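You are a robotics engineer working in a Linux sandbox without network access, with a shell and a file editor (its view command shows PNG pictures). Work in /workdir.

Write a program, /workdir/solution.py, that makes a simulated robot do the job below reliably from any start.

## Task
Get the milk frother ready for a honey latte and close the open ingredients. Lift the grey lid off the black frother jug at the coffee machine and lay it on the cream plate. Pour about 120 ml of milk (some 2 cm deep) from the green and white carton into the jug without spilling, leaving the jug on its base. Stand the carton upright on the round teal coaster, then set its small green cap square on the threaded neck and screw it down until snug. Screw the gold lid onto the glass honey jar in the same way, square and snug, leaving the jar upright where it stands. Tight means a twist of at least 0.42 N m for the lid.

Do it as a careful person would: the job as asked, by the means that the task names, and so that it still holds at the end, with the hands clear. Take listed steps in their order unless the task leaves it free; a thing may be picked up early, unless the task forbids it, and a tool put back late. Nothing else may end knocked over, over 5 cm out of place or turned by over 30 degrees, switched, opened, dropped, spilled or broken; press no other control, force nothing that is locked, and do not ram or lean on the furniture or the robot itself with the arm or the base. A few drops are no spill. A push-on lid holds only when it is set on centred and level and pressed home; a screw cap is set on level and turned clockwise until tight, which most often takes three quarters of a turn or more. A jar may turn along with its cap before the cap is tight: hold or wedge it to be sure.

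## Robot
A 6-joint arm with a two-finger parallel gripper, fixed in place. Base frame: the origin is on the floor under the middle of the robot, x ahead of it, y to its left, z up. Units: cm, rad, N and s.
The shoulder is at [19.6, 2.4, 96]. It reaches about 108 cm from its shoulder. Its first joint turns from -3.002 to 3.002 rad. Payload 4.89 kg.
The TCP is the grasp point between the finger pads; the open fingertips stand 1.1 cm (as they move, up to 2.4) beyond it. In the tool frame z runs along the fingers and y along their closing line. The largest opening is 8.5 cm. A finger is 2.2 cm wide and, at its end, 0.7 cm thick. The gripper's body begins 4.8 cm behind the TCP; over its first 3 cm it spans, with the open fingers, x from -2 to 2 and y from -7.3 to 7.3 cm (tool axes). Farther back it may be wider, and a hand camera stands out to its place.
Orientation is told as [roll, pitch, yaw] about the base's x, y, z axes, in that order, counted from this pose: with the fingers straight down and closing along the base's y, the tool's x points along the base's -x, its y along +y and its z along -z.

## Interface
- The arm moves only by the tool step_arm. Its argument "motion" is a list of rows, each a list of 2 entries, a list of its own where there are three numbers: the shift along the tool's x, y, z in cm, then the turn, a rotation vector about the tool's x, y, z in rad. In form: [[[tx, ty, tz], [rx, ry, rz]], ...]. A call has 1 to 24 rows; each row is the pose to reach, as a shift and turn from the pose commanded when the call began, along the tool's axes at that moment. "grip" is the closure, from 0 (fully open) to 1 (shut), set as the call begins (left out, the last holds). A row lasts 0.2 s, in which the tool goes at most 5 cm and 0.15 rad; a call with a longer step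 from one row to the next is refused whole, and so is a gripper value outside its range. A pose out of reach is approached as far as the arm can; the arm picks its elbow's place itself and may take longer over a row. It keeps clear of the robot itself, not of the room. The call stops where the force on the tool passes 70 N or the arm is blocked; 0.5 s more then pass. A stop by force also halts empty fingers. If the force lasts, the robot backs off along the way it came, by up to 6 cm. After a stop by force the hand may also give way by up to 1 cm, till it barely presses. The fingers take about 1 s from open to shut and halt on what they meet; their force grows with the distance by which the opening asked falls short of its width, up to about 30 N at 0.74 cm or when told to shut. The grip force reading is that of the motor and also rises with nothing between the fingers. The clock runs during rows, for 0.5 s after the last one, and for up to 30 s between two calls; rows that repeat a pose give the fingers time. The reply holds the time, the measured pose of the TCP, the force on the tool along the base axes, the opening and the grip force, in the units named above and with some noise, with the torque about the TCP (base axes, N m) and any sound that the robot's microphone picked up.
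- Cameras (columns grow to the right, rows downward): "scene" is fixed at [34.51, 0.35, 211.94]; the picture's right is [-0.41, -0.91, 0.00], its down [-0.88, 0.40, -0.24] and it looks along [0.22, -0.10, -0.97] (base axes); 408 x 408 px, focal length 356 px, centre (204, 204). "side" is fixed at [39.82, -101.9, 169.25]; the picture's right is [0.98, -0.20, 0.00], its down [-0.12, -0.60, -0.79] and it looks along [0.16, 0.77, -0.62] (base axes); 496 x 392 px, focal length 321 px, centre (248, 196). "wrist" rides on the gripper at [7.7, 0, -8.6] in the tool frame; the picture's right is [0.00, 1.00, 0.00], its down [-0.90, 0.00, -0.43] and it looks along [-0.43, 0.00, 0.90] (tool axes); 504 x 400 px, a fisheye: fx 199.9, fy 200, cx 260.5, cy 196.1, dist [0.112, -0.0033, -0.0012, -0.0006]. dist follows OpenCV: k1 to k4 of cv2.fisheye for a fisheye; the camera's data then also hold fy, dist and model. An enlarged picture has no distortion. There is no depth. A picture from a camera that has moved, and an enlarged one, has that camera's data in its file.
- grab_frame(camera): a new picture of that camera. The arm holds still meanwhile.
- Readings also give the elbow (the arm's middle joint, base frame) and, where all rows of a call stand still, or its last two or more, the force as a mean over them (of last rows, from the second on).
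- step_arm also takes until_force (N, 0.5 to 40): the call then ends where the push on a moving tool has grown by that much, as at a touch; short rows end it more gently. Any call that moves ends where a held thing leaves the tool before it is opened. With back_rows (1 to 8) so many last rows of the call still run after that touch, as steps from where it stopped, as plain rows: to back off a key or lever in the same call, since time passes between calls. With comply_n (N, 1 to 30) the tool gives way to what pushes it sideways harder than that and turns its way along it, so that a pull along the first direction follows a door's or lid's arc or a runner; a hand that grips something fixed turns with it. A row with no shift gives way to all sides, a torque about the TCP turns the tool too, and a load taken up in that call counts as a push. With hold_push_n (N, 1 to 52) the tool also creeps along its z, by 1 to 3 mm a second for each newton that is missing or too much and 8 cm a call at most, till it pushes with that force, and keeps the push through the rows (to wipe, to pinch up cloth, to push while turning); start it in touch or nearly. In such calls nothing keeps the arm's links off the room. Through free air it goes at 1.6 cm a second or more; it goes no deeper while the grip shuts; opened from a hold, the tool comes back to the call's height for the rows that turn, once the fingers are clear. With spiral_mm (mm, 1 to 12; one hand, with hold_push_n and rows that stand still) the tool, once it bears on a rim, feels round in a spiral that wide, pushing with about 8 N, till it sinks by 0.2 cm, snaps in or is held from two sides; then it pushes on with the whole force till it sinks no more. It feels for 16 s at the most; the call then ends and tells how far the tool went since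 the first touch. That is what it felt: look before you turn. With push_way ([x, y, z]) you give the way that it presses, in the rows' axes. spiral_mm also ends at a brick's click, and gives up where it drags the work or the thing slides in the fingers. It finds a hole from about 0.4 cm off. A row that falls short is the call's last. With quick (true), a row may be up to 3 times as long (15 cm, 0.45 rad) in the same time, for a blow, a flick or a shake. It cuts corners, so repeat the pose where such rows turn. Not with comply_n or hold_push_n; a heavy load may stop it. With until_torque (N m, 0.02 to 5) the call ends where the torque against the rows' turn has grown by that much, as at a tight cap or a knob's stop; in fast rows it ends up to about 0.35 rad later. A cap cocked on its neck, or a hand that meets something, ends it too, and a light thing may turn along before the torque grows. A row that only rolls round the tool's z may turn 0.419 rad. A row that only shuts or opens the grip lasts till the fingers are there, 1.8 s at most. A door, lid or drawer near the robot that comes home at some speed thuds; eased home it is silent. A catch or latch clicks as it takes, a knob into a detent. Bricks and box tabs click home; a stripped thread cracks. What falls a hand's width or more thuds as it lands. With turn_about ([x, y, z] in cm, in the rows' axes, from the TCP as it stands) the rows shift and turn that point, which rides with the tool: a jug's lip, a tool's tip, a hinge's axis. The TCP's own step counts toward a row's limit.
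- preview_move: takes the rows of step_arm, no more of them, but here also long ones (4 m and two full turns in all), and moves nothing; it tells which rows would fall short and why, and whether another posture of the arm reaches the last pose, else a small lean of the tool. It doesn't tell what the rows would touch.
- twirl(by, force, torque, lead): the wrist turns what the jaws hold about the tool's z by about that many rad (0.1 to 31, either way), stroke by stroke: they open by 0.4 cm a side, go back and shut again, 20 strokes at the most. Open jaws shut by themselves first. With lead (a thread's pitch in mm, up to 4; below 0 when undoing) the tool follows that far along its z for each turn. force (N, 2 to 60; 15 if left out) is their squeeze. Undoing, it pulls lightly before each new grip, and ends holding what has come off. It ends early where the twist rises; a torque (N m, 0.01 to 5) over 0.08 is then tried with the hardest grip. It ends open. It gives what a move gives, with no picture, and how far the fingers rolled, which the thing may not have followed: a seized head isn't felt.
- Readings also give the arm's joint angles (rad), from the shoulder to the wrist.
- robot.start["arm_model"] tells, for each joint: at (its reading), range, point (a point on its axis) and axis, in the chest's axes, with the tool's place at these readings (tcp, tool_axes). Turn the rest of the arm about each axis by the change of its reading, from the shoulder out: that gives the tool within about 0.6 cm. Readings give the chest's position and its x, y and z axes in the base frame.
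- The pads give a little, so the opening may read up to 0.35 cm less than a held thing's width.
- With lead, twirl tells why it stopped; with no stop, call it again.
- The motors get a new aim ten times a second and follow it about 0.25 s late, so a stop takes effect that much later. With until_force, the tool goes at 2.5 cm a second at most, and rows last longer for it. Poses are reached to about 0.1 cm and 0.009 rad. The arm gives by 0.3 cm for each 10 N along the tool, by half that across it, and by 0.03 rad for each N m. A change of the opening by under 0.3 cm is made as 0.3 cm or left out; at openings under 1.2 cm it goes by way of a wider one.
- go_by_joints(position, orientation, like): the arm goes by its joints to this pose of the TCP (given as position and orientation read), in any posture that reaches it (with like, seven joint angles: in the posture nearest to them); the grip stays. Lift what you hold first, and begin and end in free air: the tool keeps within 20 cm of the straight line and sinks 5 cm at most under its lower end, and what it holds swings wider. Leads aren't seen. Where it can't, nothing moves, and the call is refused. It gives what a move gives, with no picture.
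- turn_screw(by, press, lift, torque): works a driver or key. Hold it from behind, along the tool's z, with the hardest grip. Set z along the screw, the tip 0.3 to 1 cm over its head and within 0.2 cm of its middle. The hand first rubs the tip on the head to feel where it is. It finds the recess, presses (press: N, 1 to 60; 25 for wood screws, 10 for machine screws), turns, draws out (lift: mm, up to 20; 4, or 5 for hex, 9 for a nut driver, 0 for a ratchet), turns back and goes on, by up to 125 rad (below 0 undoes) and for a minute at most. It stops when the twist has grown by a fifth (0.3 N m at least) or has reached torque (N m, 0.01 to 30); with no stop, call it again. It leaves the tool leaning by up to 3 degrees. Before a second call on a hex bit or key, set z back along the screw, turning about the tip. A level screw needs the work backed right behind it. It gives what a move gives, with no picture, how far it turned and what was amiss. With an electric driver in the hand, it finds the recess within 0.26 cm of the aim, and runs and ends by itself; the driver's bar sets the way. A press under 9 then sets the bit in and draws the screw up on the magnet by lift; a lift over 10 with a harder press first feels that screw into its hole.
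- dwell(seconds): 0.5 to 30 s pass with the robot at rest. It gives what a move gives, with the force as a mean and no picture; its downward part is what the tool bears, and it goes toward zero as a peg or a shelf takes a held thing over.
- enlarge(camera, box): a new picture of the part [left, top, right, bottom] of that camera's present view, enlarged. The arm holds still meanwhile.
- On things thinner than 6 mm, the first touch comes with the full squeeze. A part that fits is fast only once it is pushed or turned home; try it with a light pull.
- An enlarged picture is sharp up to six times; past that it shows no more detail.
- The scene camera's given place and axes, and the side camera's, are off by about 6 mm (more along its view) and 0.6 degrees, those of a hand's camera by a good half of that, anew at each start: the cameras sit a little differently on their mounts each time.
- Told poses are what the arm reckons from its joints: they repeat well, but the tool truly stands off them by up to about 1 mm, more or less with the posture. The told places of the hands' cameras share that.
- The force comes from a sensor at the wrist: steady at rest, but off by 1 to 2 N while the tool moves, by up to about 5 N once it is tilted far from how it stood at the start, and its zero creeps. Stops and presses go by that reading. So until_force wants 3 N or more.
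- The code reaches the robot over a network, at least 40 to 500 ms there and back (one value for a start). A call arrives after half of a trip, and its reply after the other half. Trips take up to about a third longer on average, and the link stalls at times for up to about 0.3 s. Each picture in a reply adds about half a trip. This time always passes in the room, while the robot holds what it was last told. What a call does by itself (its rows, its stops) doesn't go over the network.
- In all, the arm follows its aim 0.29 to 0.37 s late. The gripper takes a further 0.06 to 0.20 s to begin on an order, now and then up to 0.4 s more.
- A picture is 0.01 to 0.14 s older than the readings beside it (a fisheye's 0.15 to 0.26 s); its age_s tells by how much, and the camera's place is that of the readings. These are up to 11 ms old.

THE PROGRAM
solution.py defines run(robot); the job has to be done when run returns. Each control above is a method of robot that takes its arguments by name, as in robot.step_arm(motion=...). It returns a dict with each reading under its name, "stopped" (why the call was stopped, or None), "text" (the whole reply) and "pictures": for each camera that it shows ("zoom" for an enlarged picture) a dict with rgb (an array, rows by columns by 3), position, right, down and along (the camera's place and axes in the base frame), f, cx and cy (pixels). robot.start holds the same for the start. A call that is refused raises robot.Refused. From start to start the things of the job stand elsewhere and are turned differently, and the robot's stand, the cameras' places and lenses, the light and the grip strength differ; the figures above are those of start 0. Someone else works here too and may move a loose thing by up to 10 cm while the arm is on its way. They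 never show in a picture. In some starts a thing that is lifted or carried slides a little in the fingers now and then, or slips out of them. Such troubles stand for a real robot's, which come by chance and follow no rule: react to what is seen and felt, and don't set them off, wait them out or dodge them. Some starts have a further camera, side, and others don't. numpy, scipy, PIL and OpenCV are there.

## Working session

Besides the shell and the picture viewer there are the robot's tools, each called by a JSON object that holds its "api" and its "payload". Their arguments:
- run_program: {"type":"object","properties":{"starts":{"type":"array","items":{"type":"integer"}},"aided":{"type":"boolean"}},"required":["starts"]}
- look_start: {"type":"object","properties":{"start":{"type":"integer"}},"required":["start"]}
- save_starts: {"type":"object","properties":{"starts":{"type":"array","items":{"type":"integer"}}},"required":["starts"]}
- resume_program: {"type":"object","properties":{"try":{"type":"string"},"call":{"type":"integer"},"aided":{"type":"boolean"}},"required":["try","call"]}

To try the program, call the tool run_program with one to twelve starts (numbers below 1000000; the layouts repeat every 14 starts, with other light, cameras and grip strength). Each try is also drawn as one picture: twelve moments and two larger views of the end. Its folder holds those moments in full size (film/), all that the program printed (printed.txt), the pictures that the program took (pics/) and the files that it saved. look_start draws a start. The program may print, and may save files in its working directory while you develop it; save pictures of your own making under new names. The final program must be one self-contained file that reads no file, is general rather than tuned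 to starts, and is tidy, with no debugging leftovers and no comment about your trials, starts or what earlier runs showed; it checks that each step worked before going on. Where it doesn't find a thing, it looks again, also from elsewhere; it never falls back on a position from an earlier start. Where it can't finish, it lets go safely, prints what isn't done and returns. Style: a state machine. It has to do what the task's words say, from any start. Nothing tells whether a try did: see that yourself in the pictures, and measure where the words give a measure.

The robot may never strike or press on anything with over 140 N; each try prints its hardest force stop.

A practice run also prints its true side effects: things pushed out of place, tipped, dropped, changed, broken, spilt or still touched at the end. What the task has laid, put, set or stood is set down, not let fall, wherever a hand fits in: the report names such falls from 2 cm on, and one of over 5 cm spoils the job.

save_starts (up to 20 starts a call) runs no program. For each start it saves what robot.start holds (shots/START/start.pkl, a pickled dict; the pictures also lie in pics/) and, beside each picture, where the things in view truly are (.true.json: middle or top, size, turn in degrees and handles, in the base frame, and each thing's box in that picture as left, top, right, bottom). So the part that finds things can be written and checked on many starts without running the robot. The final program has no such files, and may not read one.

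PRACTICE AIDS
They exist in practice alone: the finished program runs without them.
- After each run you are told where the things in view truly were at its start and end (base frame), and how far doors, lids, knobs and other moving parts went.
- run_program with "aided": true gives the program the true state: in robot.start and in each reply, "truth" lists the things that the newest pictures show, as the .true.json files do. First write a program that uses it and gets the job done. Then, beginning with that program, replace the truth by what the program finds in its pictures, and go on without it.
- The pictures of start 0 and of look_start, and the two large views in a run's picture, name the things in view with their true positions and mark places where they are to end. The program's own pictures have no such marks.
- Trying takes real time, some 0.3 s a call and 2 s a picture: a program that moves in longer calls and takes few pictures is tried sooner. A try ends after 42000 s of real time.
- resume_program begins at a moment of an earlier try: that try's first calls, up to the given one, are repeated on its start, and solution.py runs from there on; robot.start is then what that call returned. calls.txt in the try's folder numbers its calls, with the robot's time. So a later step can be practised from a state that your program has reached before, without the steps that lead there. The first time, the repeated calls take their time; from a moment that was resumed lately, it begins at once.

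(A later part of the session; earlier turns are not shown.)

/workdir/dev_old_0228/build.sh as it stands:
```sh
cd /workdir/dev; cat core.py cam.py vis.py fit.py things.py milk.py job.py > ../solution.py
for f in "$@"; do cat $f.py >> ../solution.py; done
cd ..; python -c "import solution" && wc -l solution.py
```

```bash
cd /workdir; ls; wc -l dev/*.py | tail -70
```

```text
dev
dev_old_0228
dev_old_0550
pics
runs
shots
solution.py
start0
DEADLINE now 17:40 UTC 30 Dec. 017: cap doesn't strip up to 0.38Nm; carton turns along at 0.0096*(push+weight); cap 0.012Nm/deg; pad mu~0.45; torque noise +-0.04
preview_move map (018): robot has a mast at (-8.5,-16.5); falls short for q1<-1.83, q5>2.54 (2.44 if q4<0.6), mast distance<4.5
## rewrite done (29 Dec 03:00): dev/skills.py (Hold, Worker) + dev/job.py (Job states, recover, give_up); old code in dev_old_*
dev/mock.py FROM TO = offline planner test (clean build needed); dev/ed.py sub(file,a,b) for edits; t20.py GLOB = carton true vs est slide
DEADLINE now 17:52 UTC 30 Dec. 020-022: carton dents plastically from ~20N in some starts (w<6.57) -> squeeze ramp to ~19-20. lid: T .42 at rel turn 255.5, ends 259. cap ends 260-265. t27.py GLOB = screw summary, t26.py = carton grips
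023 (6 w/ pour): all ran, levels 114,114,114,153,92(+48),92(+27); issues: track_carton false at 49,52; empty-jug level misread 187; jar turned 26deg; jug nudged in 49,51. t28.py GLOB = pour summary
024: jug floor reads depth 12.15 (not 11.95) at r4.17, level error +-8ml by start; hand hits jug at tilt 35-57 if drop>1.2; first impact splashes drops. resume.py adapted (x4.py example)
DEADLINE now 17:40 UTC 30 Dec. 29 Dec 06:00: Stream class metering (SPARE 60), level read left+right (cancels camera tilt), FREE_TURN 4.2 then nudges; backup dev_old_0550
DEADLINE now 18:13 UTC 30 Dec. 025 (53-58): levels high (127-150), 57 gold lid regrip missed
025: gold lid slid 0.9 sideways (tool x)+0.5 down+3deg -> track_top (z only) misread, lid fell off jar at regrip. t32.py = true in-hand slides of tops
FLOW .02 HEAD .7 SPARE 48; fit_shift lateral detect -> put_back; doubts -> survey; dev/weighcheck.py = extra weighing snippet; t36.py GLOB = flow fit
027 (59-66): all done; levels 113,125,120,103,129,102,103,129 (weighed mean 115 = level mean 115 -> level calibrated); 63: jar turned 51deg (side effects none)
    35 dev/e4.py
    30 dev/e5.py
    18 dev/e6.py
    21 dev/e7.py
    14 dev/e8.py
     8 dev/e9.py
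     2 dev/ed.py
   119 dev/fit.py
    18 dev/geo.py
   465 dev/job.py
    74 dev/lib0.py
    82 dev/milk.py
    77 dev/mock.py
    11 dev/mont.py
     3 dev/nopour.py
    10 dev/pics.py
    12 dev/pourlib.py
    11 dev/recs.py
    27 dev/resume.py
    10 dev/showrec.py
   256 dev/skills.py
    16 dev/slide.py
    15 dev/t1.py
    21 dev/t10.py
    18 dev/t11.py
    14 dev/t12.py
    22 dev/t13.py
    20 dev/t14.py
    33 dev/t15.py
    19 dev/t16.py
     8 dev/t17.py
     8 dev/t18.py
    23 dev/t19.py
     3 dev/t2.py
    13 dev/t20.py
    13 dev/t21.py
     9 dev/t22.py
    15 dev/t23.py
    13 dev/t24.py
    11 dev/t25.py
    15 dev/t26.py
    13 dev/t27.py
    13 dev/t28.py
    11 dev/t29.py
    18 dev/t3.py
    23 dev/t30.py
    22 dev/t31.py
    18 dev/t32.py
    35 dev/t33.py
    20 dev/t34.py
    29 dev/t35.py
    42 dev/t36.py
    36 dev/t37.py
    16 dev/t4.py
    35 dev/t5.py
    15 dev/t6.py
    18 dev/t7.py
    11 dev/t8.py
    17 dev/t9.py
   103 dev/things.py
    11 dev/tile.py
    18 dev/tplan.py
   120 dev/vis.py
     7 dev/weighcheck.py
    17 dev/x1.py
    10 dev/x2.py
    16 dev/x3.py
    10 dev/x4.py
     4 dev/x5.py
  2926 total
```

```bash
cd /workdir; cat dev/job.py
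```

```text
# ---------------------------------------------------------------- the job

ATTEMPTS = 5                         # how often a state may be entered
KNOB_PITCH, KNOB_WIDTH = math.radians(60), 2.55
PLATE_FLOOR = COUNTER + 0.5
CARTON_PITCH, CARTON_WIDTH, CARTON_GRASP = math.radians(27), 6.65, 12.0
CARTON_SQUEEZE = 20.5                # holds the full carton without denting it
PALM, PALM_PUSH = 4.7, 52.0          # how far the palm lies behind the TCP, and how hard it presses
FREE_TURN = 4.2                      # a top may be turned this far before it nears its seat
TIGHT = 0.48                         # N m on the gold lid: what the task asks, and the sensor's error on top
STEPS = ("lay the jug's lid on the plate", "pour 120 ml of milk into the jug", "stand the carton on the coaster",
         "screw the cap onto the carton", "screw the gold lid tight onto the jar")
LID_LAID, MILK_POURED, CARTON_STOOD, CAP_SCREWED, JAR_CLOSED = STEPS


class Top(NamedTuple):
    """A screw top and what it goes on."""
    name: str
    vessel: str
    width: float
    grasp: float                     # height of the TCP over the top's place
    mouth: float                     # height of that place over the vessel's, with the top on the rim
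    entry: float                     # how far it slips over the rim before the thread takes
    push: float                      # keeps the vessel from turning along
    snug: float                      # N m
    nudge: float                     # a small turn that shows whether it is snug
    edges: list                      # what shows of it in the fingers; the first does so against any background


CAP = Top("cap", "carton", 2.7, 1.6, 1.0, 0.45, 22.0, 0.12, 0.1,
          [Edge(1.35, -0.95, greenness, 0, 1.1), Edge(1.29, 0, vivid_green, 1.9, either=True)])
GOLD_LID = Top("gold lid", "jar", 6.05, 0.7, 2.9, 0.83, 18.0, 0.14, 0.06,
               [Edge(2.98, 0, yellowness, 1.9), Edge(2.98, 0, yellowness, 0, 1.3)])


class Job(Worker):
    """The state machine: each state is a method that does one step, checks it and returns the next state."""

    def __init__(self, robot):
        super().__init__(robot)
        self.done = set()
        self.failed = None           # the state that last ran into trouble
        self.strength = None         # the fingers' full force
        self.in_carton = None        # ml
        self.in_jug = 0.0

    def run(self):
        state, visits = self.find_things, collections.Counter()
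        while state:
            visits[state] += 1
            if visits[state] > ATTEMPTS and state != self.recover:
                state = self.give_up
            try:
                state = state()
            except (Trouble, self.arm.robot.Refused) as trouble:
                print(f"{state.__name__}: {trouble}")
                self.failed, state = state, self.give_up if state == self.recover else self.recover
        missing = [step for step in STEPS if step not in self.done]
        print("Not done: " + "; ".join(missing) if missing else f"Done, with {self.in_jug:.0f} ml in the jug.")

    # ------------------------------------------------------------ states: getting ready

    def find_things(self):
        self.survey([name for name, kind in KINDS.items() if kind.score and name not in self.places])
        self.places["jug"] = at(self.places["jug lid"], COUNTER + KINDS["jug"].depth)
        return self.calibrate_camera

    def calibrate_camera(self):
        """The carton's neck, seen at several turns of the hand, tells where the camera truly sits."""
        neck = self.locate("carton", 9.0)
        spots = [neck - back * heading(outward(neck)) + height * UP for back in range(0, 9, 2) for height in (6.5, 5)]
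        turns = (-2.1, 0.0, 2.1) if self.arm.joints[5] > 0 else (2.1, 0.0, -2.1)
        stances = self.obstacles("carton").choose(
            [Stance(spot, wrist_azimuth(spot) + angle) for angle in turns] for spot in spots)
        shots = []
        for stance in stances:
            self.travel(stance)
            shots.append((self.eyes.zoom(neck, 3.0).picture, self.arm.axes))
        self.places["carton"] = self.eyes.calibrate(shots, neck, KINDS["carton"].edges)
        return self.take_jug_lid

    # ------------------------------------------------------------ states: the jug's lid

    def take_jug_lid(self):
        self.arm.grip(KNOB_WIDTH + 3.0)
        lid = self.locate("jug lid", 9.0, -4.0, 0.8)
        if self.strength is None:
            self.places["jug"] = at(lid, self.places["jug"][2])
        grasps = (stance_at(lid + 3.1 * UP - 0.7 * heading(azimuth), azimuth, KNOB_PITCH)
                  for azimuth in self.facings(0.5))
        above, grasp = self.obstacles("jug lid", "jug", "plate").choose(
            [grasp.shifted(5 * UP), grasp] for grasp in grasps)
        self.travel(above)
        self.descend(grasp)
        self.arm.grip(0.0)
        self.take_hold("jug lid", KNOB_WIDTH)
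        self.strength = self.arm.squeeze
        self.arm.shift(5 * UP)
        self.check_hold()
        return self.lay_jug_lid

    def lay_jug_lid(self):
        level = PLATE_FLOOR + KINDS["jug lid"].depth
        plate = self.locate("plate", 22.0, 0.0, outward(self.places["plate"]))
        azimuth = self.carry_over(at(plate, level), None, "plate")
        self.set_down(at(self.confirm("plate"), level), azimuth)
        return self.check_jug_lid

    def check_jug_lid(self):
        if not self.spot("jug lid"):
            self.locate("jug lid", 12.0, -4.0)
        if gap(self.places["jug lid"], self.places["plate"]) > 2.5:
            return self.take_jug_lid
        self.done.add(LID_LAID)
        return self.take_carton

    # ------------------------------------------------------------ states: the milk

    def take_carton(self):
        self.arm.grip(OPEN)
        expected = self.places["carton"]
        neck = self.locate("carton", 9.0)
        stayed = self.failed == self.take_carton and gap(expected, neck) < 0.5
        foot = neck - CARTON_HEIGHT * UP
        yaw = square_yaw(self.eyes.zoom(neck, 7.0), foot + CARTON_BODY * UP, CARTON_HALF)
        faces = sorted(yaw + np.arange(4) * math.pi / 2, key=lambda face: abs(wrap(face - outward(neck) - 0.6)))
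        grasps = [stance_at(foot + CARTON_GRASP * UP - 0.6 * heading(face), face, CARTON_PITCH) for face in faces]
        before, grasp, _ = self.obstacles("carton", "coaster").choose(
            ([grasp.shifted(-back * grasp.pose[1][:, 2]), grasp, grasp.shifted(7 * UP)]
             for back in (9.0, 7.0) for grasp in grasps), ample=2.0)
        self.travel(before)
        empty_hand = self.arm.weigh()
        if face_contrast(self.eyes.view(), foot, grasp.azimuth, CARTON_HALF) < 1.8 and not stayed:
            raise Trouble("the carton is no longer where it was")
        self.arm.go(grasp, stride=2.0)
        self.squeeze_carton()
        self.take_hold("carton", CARTON_WIDTH)
        self.done.discard(CARTON_STOOD)
        self.arm.shift(6 * UP)
        self.check_hold()
        self.in_carton = (self.arm.weigh() - empty_hand - CARTON_TARE) / MILK_WEIGHT
        self.check_hold()
        return self.pour

    def pour(self):
        if not self.track_carton() or self.in_jug >= LEAST:
            return self.stand_carton
        wanted, stream = DOSE - self.in_jug, Stream(self.in_carton)
        ready, steep = tilt_for(self.in_carton + 90), tilt_for(self.in_carton - wanted - SPARE)
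        if self.obstacles("jug").room(self.tip(0, steep, 0.2)) < 0.3:
            raise Trouble("there is no room to pour")
        self.travel(stance_at(self.pouring_pose(0)[0], 0.0, self.pitch))
        if not self.track_carton():
            return self.stand_carton
        pause = 0
        try:
            self.arm.follow(self.tip(0, ready, 0.09))
            self.track_carton()
            pause = self.meter(stream, ready, wanted)
        finally:
            stream.run_until(self.arm.clock + 0.2 * pause + TAIL)
            self.in_jug += stream.volume
            tilt = math.atan2(-self.arm.aim[1][2, 1], self.arm.aim[1][1, 1])
            dry = min(tilt, ready)
            self.arm.follow([self.arm.aim] * pause + self.tip(tilt, dry, 0.13) + self.tip(dry, 0, 0.09))
        return self.stand_carton

    def stand_carton(self):
        self.track_carton()
        facing = outward(self.places["coaster"])
        neck = self.locate("coaster", CARTON_GRASP + 6 + self.hold.drop, -10.0, facing) + CARTON_HEIGHT * UP
        azimuth = self.carry_over(neck, facing, "coaster")
        self.track_carton()
        self.set_down(neck, azimuth)
        return self.check_carton

    def check_carton(self):
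        """The coaster has to show round the carton's foot, and the neck straight above."""
        foot = self.places["carton"] - CARTON_HEIGHT * UP
        coaster = fit_outline(self.eyes.view(), foot, [KINDS["coaster"].edges[0]._replace(far=1.3)], 2.0)
        if coaster.support < SURE or gap(self.locate("carton", 9.0), coaster.centre) > 1.8:
            return self.take_carton
        self.done.add(CARTON_STOOD)
        return self.check_milk

    def check_milk(self):
        """Read the level with the jug to the camera's left and to its right, so that the camera's errors cancel."""
        if self.in_jug:
            levels = []
            for facing, side in ((-0.75, -11.0), (2.4, 11.0)):
                rim = self.locate("jug", 7.0, 7.7, facing, side)
                levels.append(milk_in_jug(self.eyes.zoom(rim - 4 * UP, 6.0), rim))
            self.in_jug = np.mean(levels) if np.ptp(levels) < 50 else np.median(levels + [self.in_jug])
        if self.in_jug < LEAST:
            return self.take_carton
        if self.in_jug <= MOST:
            self.done.add(MILK_POURED)
        return self.take_cap

    # ------------------------------------------------------------ states: the screw tops

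    def take_cap(self):
        self.take_top(CAP)
        return self.screw_cap

    def screw_cap(self):
        if not self.screw_top(CAP):
            return self.give_up
        del self.places["cap"]
        self.done.add(CAP_SCREWED)
        return self.take_gold_lid

    def take_gold_lid(self):
        self.take_top(GOLD_LID)
        return self.screw_gold_lid

    def screw_gold_lid(self):
        return self.tighten_gold_lid if self.screw_top(GOLD_LID) else self.give_up

    def tighten_gold_lid(self):
        """The palm turns the lid, pressing so hard that the jar stays put on the worktop."""
        self.arm.grip(OPEN)
        lid = self.locate("gold lid", 7.0)
        presses = (stance_at(lid - PALM * UP, azimuth) for azimuth in self.facings())
        above, press, _ = self.obstacles("jar", "gold lid").choose(
            [press.shifted(8 * UP), press, press._replace(azimuth=press.azimuth - 1.0)] for press in presses)
        self.travel(above)
        self.descend(press.shifted(1.5 * UP))
        if not self.arm.feel(-2.5 * UP, 6.0, 0.2) or self.arm.position[2] > press.position[2] + 0.6:
            raise Trouble("the palm doesn't lie on the gold lid")
        if not self.tighten(PALM_PUSH, TIGHT, 5, 0.1):
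            raise Trouble("the gold lid isn't tight yet")
        self.arm.relax()
        self.arm.shift(3 * UP)
        self.back_off()
        self.done.add(JAR_CLOSED)
        return self.withdraw

    # ------------------------------------------------------------ states: trouble, and the end

    def recover(self):
        """Get clear, then go back to the step that failed, or first fetch what has fallen from the fingers."""
        self.arm.relax()
        if self.hold and not self.holding():
            name, origin = self.held, self.hold.origin
            self.release()
            near = gap(self.places[name], origin) < 4.0
            self.places[name][2] = origin[2] if near else COUNTER + KINDS[name].depth
        self.get_clear()
        fetch = {self.lay_jug_lid: self.check_jug_lid, self.pour: self.take_carton, self.stand_carton: self.take_carton,
                 self.screw_cap: self.take_cap, self.screw_gold_lid: self.take_gold_lid}
        return self.failed if self.hold else fetch.get(self.failed, self.failed)

    def give_up(self):
        with contextlib.suppress(Trouble, self.arm.robot.Refused):
            if self.hold:
                self.put_back()
        return self.withdraw

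    def withdraw(self):
        with contextlib.suppress(Trouble, self.arm.robot.Refused):
            self.get_clear()
            self.travel(stance_at(np.array([45.0, -15.0, 132.0]), 0.0, self.pitch))

    # ------------------------------------------------------------ handling the carton

    def squeeze_carton(self):
        """The fingers' force follows from the opening asked: ask for less until it is firm or the card gives."""
        opening, force = CARTON_WIDTH + 0.15, 0.0
        for aim in (0.75, 1.0, 1.0, 1.0):
            if force:
                self.arm.grip(OPEN)
            opening -= (0.74 / self.strength + 0.009) * (aim * CARTON_SQUEEZE - force)
            self.arm.grip(opening)
            force = self.arm.squeeze
            gives = self.arm.opening < CARTON_WIDTH - 0.08 and force > 0.7 * CARTON_SQUEEZE
            if force < 4 or gives or force > min(0.88 * CARTON_SQUEEZE, 0.82 * self.strength):
                return

    def track_carton(self):
        """See from the carton's print how it has slid in the fingers; tells whether it still sits well."""
        self.check_hold()
        hold, view = self.hold._replace(drop=0.0, lean=0.0), self.eyes.repeat(self.hold.view)
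        cell, side, below, above = 0.06, 6, 90, 30
        across, height = np.meshgrid(np.arange(-46 - side, 47 + side), np.arange(5 - below, 183 + above))
        face = np.dstack([np.full(across.shape, -CARTON_HALF), cell * across, cell * height - CARTON_HEIGHT])
        face = hold.origin + face @ turn(hold.grasp.azimuth * UP).T
        pattern = markings(hold.view, face)[below:-above, side:-side]
        matches = []
        for lean in np.arange(-20, 21) / 100:
            seen = markings(view, hold._replace(lean=lean).slid(face))
            _, likeness, _, (_, row) = cv2.minMaxLoc(cv2.matchTemplate(seen, pattern, cv2.TM_CCOEFF_NORMED))
            matches.append((likeness - 2.0 * abs(lean - self.hold.lean), cell * (below - row), lean))
        likeness, drop, lean = max(matches)
        if likeness < 0.45:
            return False
        self.hold = hold._replace(drop=drop, lean=lean)
        return drop < 2.4 and abs(lean) < 0.15

    def pouring_pose(self, tilt):
        """Tool pose with the carton tipped toward the jug's middle, its lip low but its shoulder off the rim."""
        upright = hand(0, self.pitch)
        lip = self.hold.in_hand(self.hold.origin) + upright.T @ [0, SPOUT_BORE, 0]
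        axes = turn([-tilt, 0, 0]) @ upright
        steep, early = max(tilt, 0.9), max(0.0, 1 - tilt / 1.2)
        height = 0.9 + (CARTON_HALF - SPOUT_BORE + 3.7 * max(math.cos(steep), 0)) / math.sin(steep)
        return self.places["jug"] + [0, -0.8 - 13 * early, height + 6.5 * early] - axes @ lip, axes

    def tip(self, start, end, swing):
        count = math.ceil(abs(end - start) / swing)
        return [self.pouring_pose(tilt) for tilt in np.linspace(start, end, count + 1)[1:]]

    def meter(self, stream, tilt, wanted):
        """Tip the carton for a steady stream and follow its weight; gives the rows left till it is to go back."""
        while True:
            if stream.excess < SPARE and stream.volume < wanted - 12:
                steep = tilt_for(stream.filling - min(stream.volume + BRISK, wanted + SPARE))
                self.arm.follow(self.tip(tilt, steep, 0.1))
                stream.tip(steep, self.arm.clock - HEAD)
                tilt = steep
            left = stream.time_of(wanted) - TAIL - self.arm.clock
            if left < 1.3:
                return max(0, round(left / 0.2))
            weight = self.arm.weight()
            stream.weigh(weight, self.arm.clock - 0.7)

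    # ------------------------------------------------------------ handling the screw tops

    def take_top(self, top):
        """Where there is room, the top is gripped twice, crosswise: that centres it on the hand's axis."""
        self.arm.grip(top.width + 2.4)
        place = self.locate(top.name, 20.0)
        grasps = [stance_at(place + top.grasp * UP, azimuth) for azimuth in self.facings()]
        under = [top.vessel] if place[2] > COUNTER + 5 else []
        above, grasp, crosswise = self.obstacles(top.name, *under).choose(
            [grasp.shifted(5 * UP), grasp, grasp._replace(azimuth=grasp.azimuth + swing)]
            for swings in ((math.pi / 2, -math.pi / 2), (0.0,)) for grasp in grasps for swing in swings)
        self.travel(above)
        self.descend(grasp._replace(position=self.confirm(top.name) + top.grasp * UP))
        self.arm.grip(0.0)
        self.take_hold(top.name, top.width)
        if crosswise.azimuth != grasp.azimuth:
            self.regrip(top, crosswise.azimuth)
        self.arm.shift(5 * UP)
        self.check_hold()

    def track_top(self, top):
        """See how far the top has slid along the fingers; tells whether it has kept to the hand's axis."""
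        self.check_hold()
        hold, view = self.hold, self.eyes.repeat(self.hold.view)

        def slide(edges, sideways):
            way = heading(hold.grasp.azimuth)
            return (fit_shift(view, hold.origin, edges, way, 4 * sideways, 1.4)
                    - fit_shift(hold.view, hold.origin, edges, way, sideways, 0.4))

        rise = slide(top.edges[:1], 0.0)[1]
        if abs(rise) > 0.2 and abs(slide(top.edges, 0.3)[0]) > 0.25:
            return False
        self.hold = hold._replace(drop=-rise)
        return True

    def screw_top(self, top):
        """Set the top on, turn it snug and let go. Tells False if it has jammed and won't come off again."""
        rim = self.find_mouth(top)
        middle = wrist_azimuth(rim)
        strokes = [(middle + 2.85, 5.75)] + [(middle + first, 2.6) for first in np.arange(2.85, -0.3, -0.5)]
        above, start, end = self.obstacles(top.vessel).choose(
            [start.shifted(height * UP), start, start._replace(azimuth=start.azimuth - sweep)]
            for azimuth, sweep in strokes for start in [self.hold.stance_for(rim, azimuth)] for height in (2.5, 1.5))
        self.travel(above)
        self.set_on(top, rim, start.azimuth)
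        if abs(self.hold.drop) > 0.25:
            self.regrip(top, start.azimuth)
        push = min(top.push, 0.63 * self.strength)
        snug = self.turn_down(top, push, start.azimuth, end.azimuth)
        if not snug and self.turn_back(push, start.azimuth):
            raise Trouble(f"the {top.name} didn't go on square")
        self.arm.relax()
        self.release(1.5)
        self.back_off()
        return snug

    def find_mouth(self, top):
        """The top's place on the vessel's rim, from two opposite sides so that the camera's errors cancel."""
        height, lead = top.mouth + top.grasp + 3.5, top.width + 0.5
        first = self.locate(top.vessel, height, lead, outward(self.places[top.vessel]) - 1.75)
        self.hover(first, height, lead, self.arm.stance.azimuth + math.pi)
        second = self.confirm(top.vessel)
        if gap(first, second) > 0.6:
            raise Trouble(f"the {top.vessel} is no longer where it was")
        self.places[top.vessel] = (first + second) / 2
        return self.places[top.vessel] + top.mouth * UP

    def set_on(self, top, rim, azimuth):
        """Lower the top over the neck. Where it lands on the rim, the torque tells which way to shift it."""
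        if not self.track_top(top):
            self.put_back()
            raise Trouble(f"the {top.name} had slid sideways in the fingers")
        aim = rim
        for _ in range(4):
            self.arm.go(self.hold.stance_for(aim + 0.8 * UP, azimuth), stride=1.0)
            if not self.arm.feel(-2.7 * UP, 4.0, 0.15):
                raise Trouble(f"the {top.name} met nothing")
            before = np.r_[self.arm.reply["wrist_force"], self.arm.reply["torque"]]
            self.arm.rest(4, hold_push_n=10)
            force, torque = np.split(np.r_[self.arm.reply["wrist_force"], self.arm.reply["torque"]] - before, 2)
            if self.track_top(top) and rim[2] - self.held_place()[2] > 0.5 * top.entry:
                return
            side = np.cross(UP, 100 * torque + (top.grasp + KINDS[top.name].depth) * np.cross(UP, force))
            aim = at(self.held_place() + 0.14 * side / (np.linalg.norm(side) + 1e-6), rim[2])
        raise Trouble(f"the {top.name} doesn't go over the neck")

    def regrip(self, top, azimuth):
        """Let go of the top where it rests, and take it anew."""
        self.arm.relax()
        self.release(1.5)
        self.arm.go(Stance(self.places[top.name] + top.grasp * UP, azimuth), stride=1.0)
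        self.arm.grip(0.0)
        self.take_hold(top.name, top.width)

    def turn_down(self, top, push, start, end):
        """Turn the top, in strokes from one azimuth to another; tells whether it ran down its thread and got snug."""
        self.arm.rest(4, hold_push_n=push)
        height, turned = self.arm.position[2], 0.0
        for _ in range(8):
            if self.arm.stance.azimuth - end < 0.8:
                self.regrip(top, start)
            before, twist = self.arm.stance.azimuth, self.arm.reply["torque"][2]
            count = min(24, round(min(before - end - 0.5, FREE_TURN - turned) / 0.1))
            stiff = count < 1 or self.arm.twist(count, 0.1, hold_push_n=push,
                                                until_torque=max(0.08, top.snug + 0.02 - twist))
            self.check_hold()
            snug = stiff and self.tighten(push, top.snug, 5, top.nudge)
            turned += before - self.arm.stance.azimuth
            if snug:
                return turned > 3.0 and height - self.arm.position[2] > 0.1
        return False

    def tighten(self, push, firm, steps, step):
        """Turn on in small steps under a push; tells whether two in a row took a firm twist."""
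        self.arm.rest(math.ceil(3 + push / 6), hold_push_n=push)
        twists = [0.0]
        for _ in range(steps):
            self.arm.twist(4, step / 4, hold_push_n=push)
            twists.append(self.arm.reply["torque"][2])
            if len(twists) > 2 and np.mean(twists[-2:]) >= firm:
                return True
        return False

    def turn_back(self, push, start):
        """Undo a top that went on badly and lift it a little; tells whether it came free."""
        for _ in range(3):
            count = min(24, int((start - self.arm.stance.azimuth) / 0.1))
            if count > 0:
                self.arm.twist(count, -0.1, hold_push_n=push)
        self.arm.relax()
        if not self.arm.feel(2.0 * UP, 3.0):
            return True
        self.arm.feel(-2.5 * UP, 4.0)
        return False


def run(robot):
    Job(robot).run()
```

```bash
cd /workdir; cat dev/milk.py; cat dev/build.sh
```

```text
# ---------------------------------------------------------------- milk

DOSE, LEAST, MOST = 120.0, 100.0, 145.0    # ml
MILK_WEIGHT = 0.0101                 # N for each ml
JUG_BORE, JUG_DEPTH = 4.17, 12.15
CARTON_HALF, CARTON_BODY, CARTON_HEIGHT, SPOUT_BORE = 3.45, 21.8, 23.3, 0.94
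CARTON_TARE = 0.3                    # N
FLOW = 0.02                          # ml/s, times the excess (ml that stand over the lip) to the power of 1.5
SPARE, BRISK = 48.0, 140.0           # with less excess the milk dribbles, with more it splashes
HEAD, TAIL = 0.7, 0.8                # s of full flow before tipping forward is told done, and after ordering it back


def retained(tilt):
    """Milk (ml) that stays under the lip of the carton at this tilt."""
    heights = np.linspace(0, CARTON_BODY, 100)
    dry = SPOUT_BORE - (CARTON_HEIGHT - heights) / math.tan(tilt)
    inside = CARTON_HALF - 0.05
    return np.clip(inside - dry, 0, 2 * inside).mean() * CARTON_BODY * 2 * inside


def tilt_for(volume):
    tilts = np.radians(np.arange(45.0, 100.0, 0.25))
    return float(np.interp(-volume, [-retained(tilt) for tilt in tilts], tilts))


class Stream:
    """The milk that leaves the carton, worked out for a range of fillings; the falling weight tells the right one."""

    def __init__(self, filling):
        self.fillings = filling + np.arange(-90.0, 91.0)
        self.doubts = ((self.fillings - filling) / 22.0) ** 2
        self.poured = np.zeros(len(self.fillings))
        self.totals = []             # for each weighing at the present tilt: ml weighed plus ml poured
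        self.kept, self.clock = math.inf, 0.0

    @property
    def misfits(self):
        return self.doubts + (len(self.totals) * np.var(self.totals, axis=0) / 3.0 ** 2 if self.totals else 0.0)

    @property
    def filling(self):
        return self.fillings[self.misfits.argmin()]

    @property
    def volume(self):
        return self.poured[self.misfits.argmin()]

    @property
    def excess(self):
        return self.filling - self.volume - self.kept

    def run_until(self, clock):
        excess = np.maximum(self.fillings - self.poured - self.kept, 1e-9)
        self.poured += excess - (excess ** -0.5 + FLOW * (clock - self.clock) / 2) ** -2
        self.clock = clock

    def tip(self, tilt, clock):
        """The sensor's error changes with each move, so the weighings begin anew."""
        self.run_until(clock)
        self.doubts, self.totals, self.kept = self.misfits, [], retained(tilt)

    def weigh(self, weight, clock):
        self.run_until(clock)
        self.totals.append(weight / MILK_WEIGHT + self.poured)

    def time_of(self, volume):
        """When this much will have been poured."""
        now, then = np.maximum([self.excess, self.excess + self.volume - volume], 20.0)
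        return self.clock + 2 * (then ** -0.5 - now ** -0.5) / FLOW


def milk_in_jug(view, rim):
    """Milk (ml) in the jug, from where its surface meets the far wall."""
    depths = np.arange(6.0, JUG_DEPTH + 1.0, 0.03)
    away = math.atan2(*(rim - view.position)[1::-1])
    spokes = np.array([heading(away + angle) for angle in np.linspace(-0.5, 0.5, 41)])
    rgb, _ = view.sample(rim + JUG_BORE * spokes[:, None] - depths[:, None] * UP)
    change = abs(ndimage.gaussian_filter1d(lightness(rgb), 2.5, axis=1, order=1))
    depth = depths[(change / (change + 0.01)).mean(axis=0).argmax()]
    return math.pi * JUG_BORE ** 2 * max(JUG_DEPTH - depth, 0.0)


cd /workdir/dev; cat core.py cam.py vis.py fit.py things.py milk.py skills.py job.py > ../solution.py
for f in "$@"; do cat $f.py >> ../solution.py; done
cd ..; python -c "import solution" && wc -l solution.py
```

```bash
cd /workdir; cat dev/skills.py
```

```text
# ---------------------------------------------------------------- finding, holding and setting down

LOOKOUTS = ([((50, -42, 134), 0.0), ((56, -22, 134), 0.0), ((56, 0, 134), 0.0), ((66, 4, 130), 1.4)],
            [((60, 0, 128), -1.2), ((66, -20, 126), 0.6), ((44, -16, 130), -1.4), ((52, -46, 126), -0.9)])
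LOOSE = ("carton", "jar", "plate", "coaster", "gold lid", "cap")
SWING_PITCH = 0.7                    # from this pitch on, the wrist can swing the hand all the way round
AZIMUTHS = np.arange(0, 2 * math.pi, math.pi / 16)


class Hold(NamedTuple):
    """A thing in the fingers: how it was taken, and how it has slid since."""
    name: str
    opening: float
    grasp: Stance
    origin: np.ndarray               # the thing's place when it was taken
    view: View                       # how it looked then
    drop: float = 0.0
    lean: float = 0.0                # about the fingers' closing line

    @property
    def pitch(self):
        """The pitch of the hand at which the thing is upright."""
        return self.grasp.pitch - self.lean

    def slid(self, points):
        """Where points of the thing have gone, with the hand as it stood at the grasp."""
        position, axes = self.grasp.pose
        return position + (points - self.drop * UP - position) @ turn(self.lean * axes[:, 1]).T

    def in_hand(self, points):
        position, axes = self.grasp.pose
        return (self.slid(points) - position) @ axes

    def stance_for(self, place, azimuth):
        """The stance that brings the thing to a place."""
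        return stance_at(place - hand(azimuth, self.pitch) @ self.in_hand(self.origin), azimuth, self.pitch)


class Worker:
    """The arm and its camera, with what is known of the things on the worktop."""

    def __init__(self, robot):
        self.arm = Arm(robot)
        self.eyes = Eyes(self.arm)
        self.places = {}
        self.doubts = collections.Counter()      # how often a thing has not been where it was measured
        self.hold = None

    @property
    def held(self):
        return self.hold and self.hold.name

    @property
    def pitch(self):
        return self.hold.pitch if self.hold else DOWNWARD

    # ------------------------------------------------------------ getting about

    def obstacles(self, *ignored):
        posts = [[place[0], place[1], KINDS[name].radius, place[2] + KINDS[name].rise]
                 for name, place in self.places.items() if name not in ignored and name != self.held]
        boxes = coffee_corner(self.places["jug"]) if "jug" in self.places else []
        load = ()
        if self.hold:
            centres, size = KINDS[self.held].balls(self.hold.origin)
            load = [np.r_[centre, size] for centre in self.hold.in_hand(centres)]
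        return Obstacles(posts + [MAST], boxes, self.arm.opening, load)

    def travel(self, goal):
        """Go by a free way, with a wide berth round the things where there is room for it."""
        start, obstacles = self.arm.stance, self.obstacles()
        way = obstacles.widened([start.pose, goal.pose]).route(start, goal) or obstacles.route(start, goal) \
            or obstacles.route(start, goal, SWING_PITCH) or obstacles.route(start, goal, SWING_PITCH, 1.0)
        if not way:
            raise Trouble("there is no free way for the arm")
        self.arm.go(*way)

    def facings(self, azimuth=None):
        """All azimuths, the nearest to this one (or to the present one) first."""
        azimuth = self.arm.stance.azimuth if azimuth is None else azimuth
        return sorted(azimuth + wrap(AZIMUTHS), key=lambda other: abs(other - azimuth))

    def hover(self, target, height, lead=0.0, facing=None, left=0.0):
        """Go to a place with a good view: about `height` over the target, `lead` beyond it and `left` of it.

        The carton in the hand hides what is straight ahead, so it is held off to one side.
        """
        facings = self.facings(facing)
        sides, lowest = ((16, -16), height) if self.held == "carton" else ((left,), 5)
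        trials = sorted((abs(short) + abs(lower) + 4 * abs(azimuth - facings[0]), azimuth, short, lower, side)
                        for azimuth in facings for short in (-4, 0, 4, 8, 12, 16, 20) for lower in (-8, -4, 0, 4, 8)
                        for side in sides if height - lower >= lowest)
        options = ([stance_at(target + turn(azimuth * UP) @ [lead - short, side, height - lower], azimuth, self.pitch)]
                   for _, azimuth, short, lower, side in trials)
        self.travel(self.obstacles().choose(options)[0])

    def descend(self, stance):
        """The last stretch to a grasp, on which nothing may be touched."""
        if self.arm.feel(stance.position - self.arm.aim[0], 6.0, 0.45):
            raise Trouble("something is in the way of the fingers")

    def back_off(self):
        """Lift what is held; with an empty hand, draw the fingers back."""
        way = UP if self.hold else -self.arm.axes[:, 2]
        for length in (8.0, 5.0, 3.0):
            if solve_arm(self.arm.position + (length + 1) * way, self.arm.axes):
                self.arm.shift(length * way)
                return

    def get_clear(self):
        if self.obstacles().room([self.arm.stance.pose]) < 2.0:
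            self.back_off()

    # ------------------------------------------------------------ finding things

    def search(self, name, views):
        """The best place for a thing in these views, at the height where it was and on the worktop, or None."""
        kind = KINDS[name]
        levels = {self.places[name][2], COUNTER + kind.depth} if name in self.places else {kind.floor + kind.depth}
        best, least = None, 1.1
        for level in levels:
            for point, score in candidates(name, views[3:] if name == "jug lid" else views, WORKTOP, level):
                fit = max((fit_outline(view, point, kind.edges, 1.5) for view in views), key=lambda fit: fit.support)
                if score + fit.support > least:
                    best, least = fit.centre, score + fit.support
        return best

    def survey(self, names):
        """Look over the whole worktop for these things, from further places if one doesn't show."""
        views = []
        for lookouts in LOOKOUTS:
            for position, azimuth in lookouts:
                lookout = stance_at(np.array(position, float), azimuth, self.pitch)
                if self.obstacles().room([lookout.pose]) > 1.0:
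                    self.travel(lookout)
                views.append(self.eyes.view())
            found = {name: self.search(name, views) for name in names}
            self.places.update({name: place for name, place in found.items() if place is not None})
            names = [name for name in names if found[name] is None]
            if not names:
                return
        raise Trouble("not found: " + ", ".join(names))

    def review(self, view):
        """Follow the loose things that this view shows to have been moved."""
        for name in self.places.keys() & set(LOOSE) - {self.held}:
            place, kind = self.places[name], KINDS[name]
            if fit_outline(view, place, kind.edges, 1.0).support < SURE:
                for point, score in candidates(name, [view], around(place, 13 + kind.radius), place[2]):
                    fit = fit_outline(view, point, kind.edges, 1.5)
                    if score > 0.7 and fit.support > 0.8 and gap(fit.centre, place) < 13:
                        self.places[name] = fit.centre
                        break

    def spot(self, name):
        """Measure a thing from here, searching round where it was; tells whether it was seen."""
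        kind = KINDS[name]
        view = self.eyes.view()
        self.review(view)
        guesses = [self.places[name]]
        if kind.score:
            guesses += [point for point, _ in candidates(name, [view], around(guesses[0], 15), guesses[0][2])]
        for guess in guesses:
            fit = self.eyes.measure(guess, kind.edges, 1.5)
            if fit.support > SURE:
                self.places[name] = fit.centre
                return True
        return False

    def locate(self, name, height, lead=0.0, facing=None, left=0.0):
        """Measure a thing from close by; where it doesn't show, look from other sides and then everywhere."""
        if self.doubts[name] > 1 and KINDS[name].score:
            del self.doubts[name]
            self.survey([name])
        misses = 0
        for _ in range(7):
            place = self.places[name]
            self.hover(place, height + 6 * (misses % 3), lead, facing, left)
            if self.spot(name):
                if gap(place, self.places[name]) < 2.5:
                    return self.places[name]
                continue
            misses += 1
            facing = self.arm.stance.azimuth + 2.0
            if misses == 3 and KINDS[name].score:
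                self.survey([name])
        raise Trouble(f"the {name} can't be seen")

    def confirm(self, name):
        """A last look before touching a thing: it has to be where it was."""
        fit = self.eyes.measure(self.places[name], KINDS[name].edges)
        if fit.support < SURE:
            self.doubts[name] += 1
            raise Trouble(f"the {name} is no longer where it was")
        self.places[name] = fit.centre
        return fit.centre

    # ------------------------------------------------------------ holding things

    def take_hold(self, name, width):
        """The fingers have been shut on a thing, which they have drawn to their middle: check that and note it."""
        if abs(self.arm.opening - width) > 0.4 or self.arm.squeeze < 10:
            self.arm.grip(width + 2.5)
            self.doubts[name] += 1
            raise Trouble(f"the fingers missed the {name}")
        across = self.arm.axes[:, 1]
        origin = self.places[name] - across * (across @ (self.places[name] - self.arm.position))
        view = self.eyes.view() if name == "carton" else self.eyes.zoom(origin, KINDS[name].radius + 1.0)
        self.hold = Hold(name, self.arm.opening, self.arm.stance, origin, view)

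    def held_place(self):
        return self.arm.position + self.arm.axes @ self.hold.in_hand(self.hold.origin)

    def holding(self):
        return abs(self.arm.opening - self.hold.opening) < 0.6 and self.arm.squeeze > 4

    def check_hold(self):
        if not self.holding():
            raise Trouble(f"the {self.held} has left the fingers")

    def release(self, margin=3.0):
        self.places[self.held] = self.held_place()
        opening, self.hold = self.hold.opening + margin, None
        self.arm.grip(opening)

    def carry_over(self, place, facing, *under):
        """Bring the held thing over a place; gives the azimuth with which it is to be set down there."""
        rests = [self.hold.stance_for(place, azimuth) for azimuth in self.facings(facing)]
        above = self.obstacles(*under).choose([rest.shifted(rise * UP), rest, rest.shifted(-rise * rest.pose[1][:, 2])]
                                              for rise in (7.5, 4.0) for rest in rests)[0]
        self.travel(above)
        self.check_hold()
        return above.azimuth

    def set_down(self, place, azimuth):
        """Lower the held thing until it stands at a place, let go and draw back."""
        name = self.held
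        self.arm.go(self.hold.stance_for(place + 3.5 * UP, azimuth), stride=2.0)
        for _ in range(3):
            touched = self.arm.feel((place[2] - 2.0 - self.held_place()[2]) * UP, 4.5)
            self.check_hold()
            if self.held_place()[2] < place[2] + 0.8:
                break
        if not touched or self.held_place()[2] > place[2] + 2.0:
            raise Trouble(f"the {name} found no footing where it should")
        self.release()
        self.places[name][2] = place[2]
        self.back_off()

    def put_back(self):
        """Set the held thing down where it was taken."""
        origin = self.hold.origin
        under = [name for name, place in self.places.items() if gap(place, origin) < 2.0]
        self.set_down(origin, self.carry_over(origin, self.hold.grasp.azimuth, *under))
```

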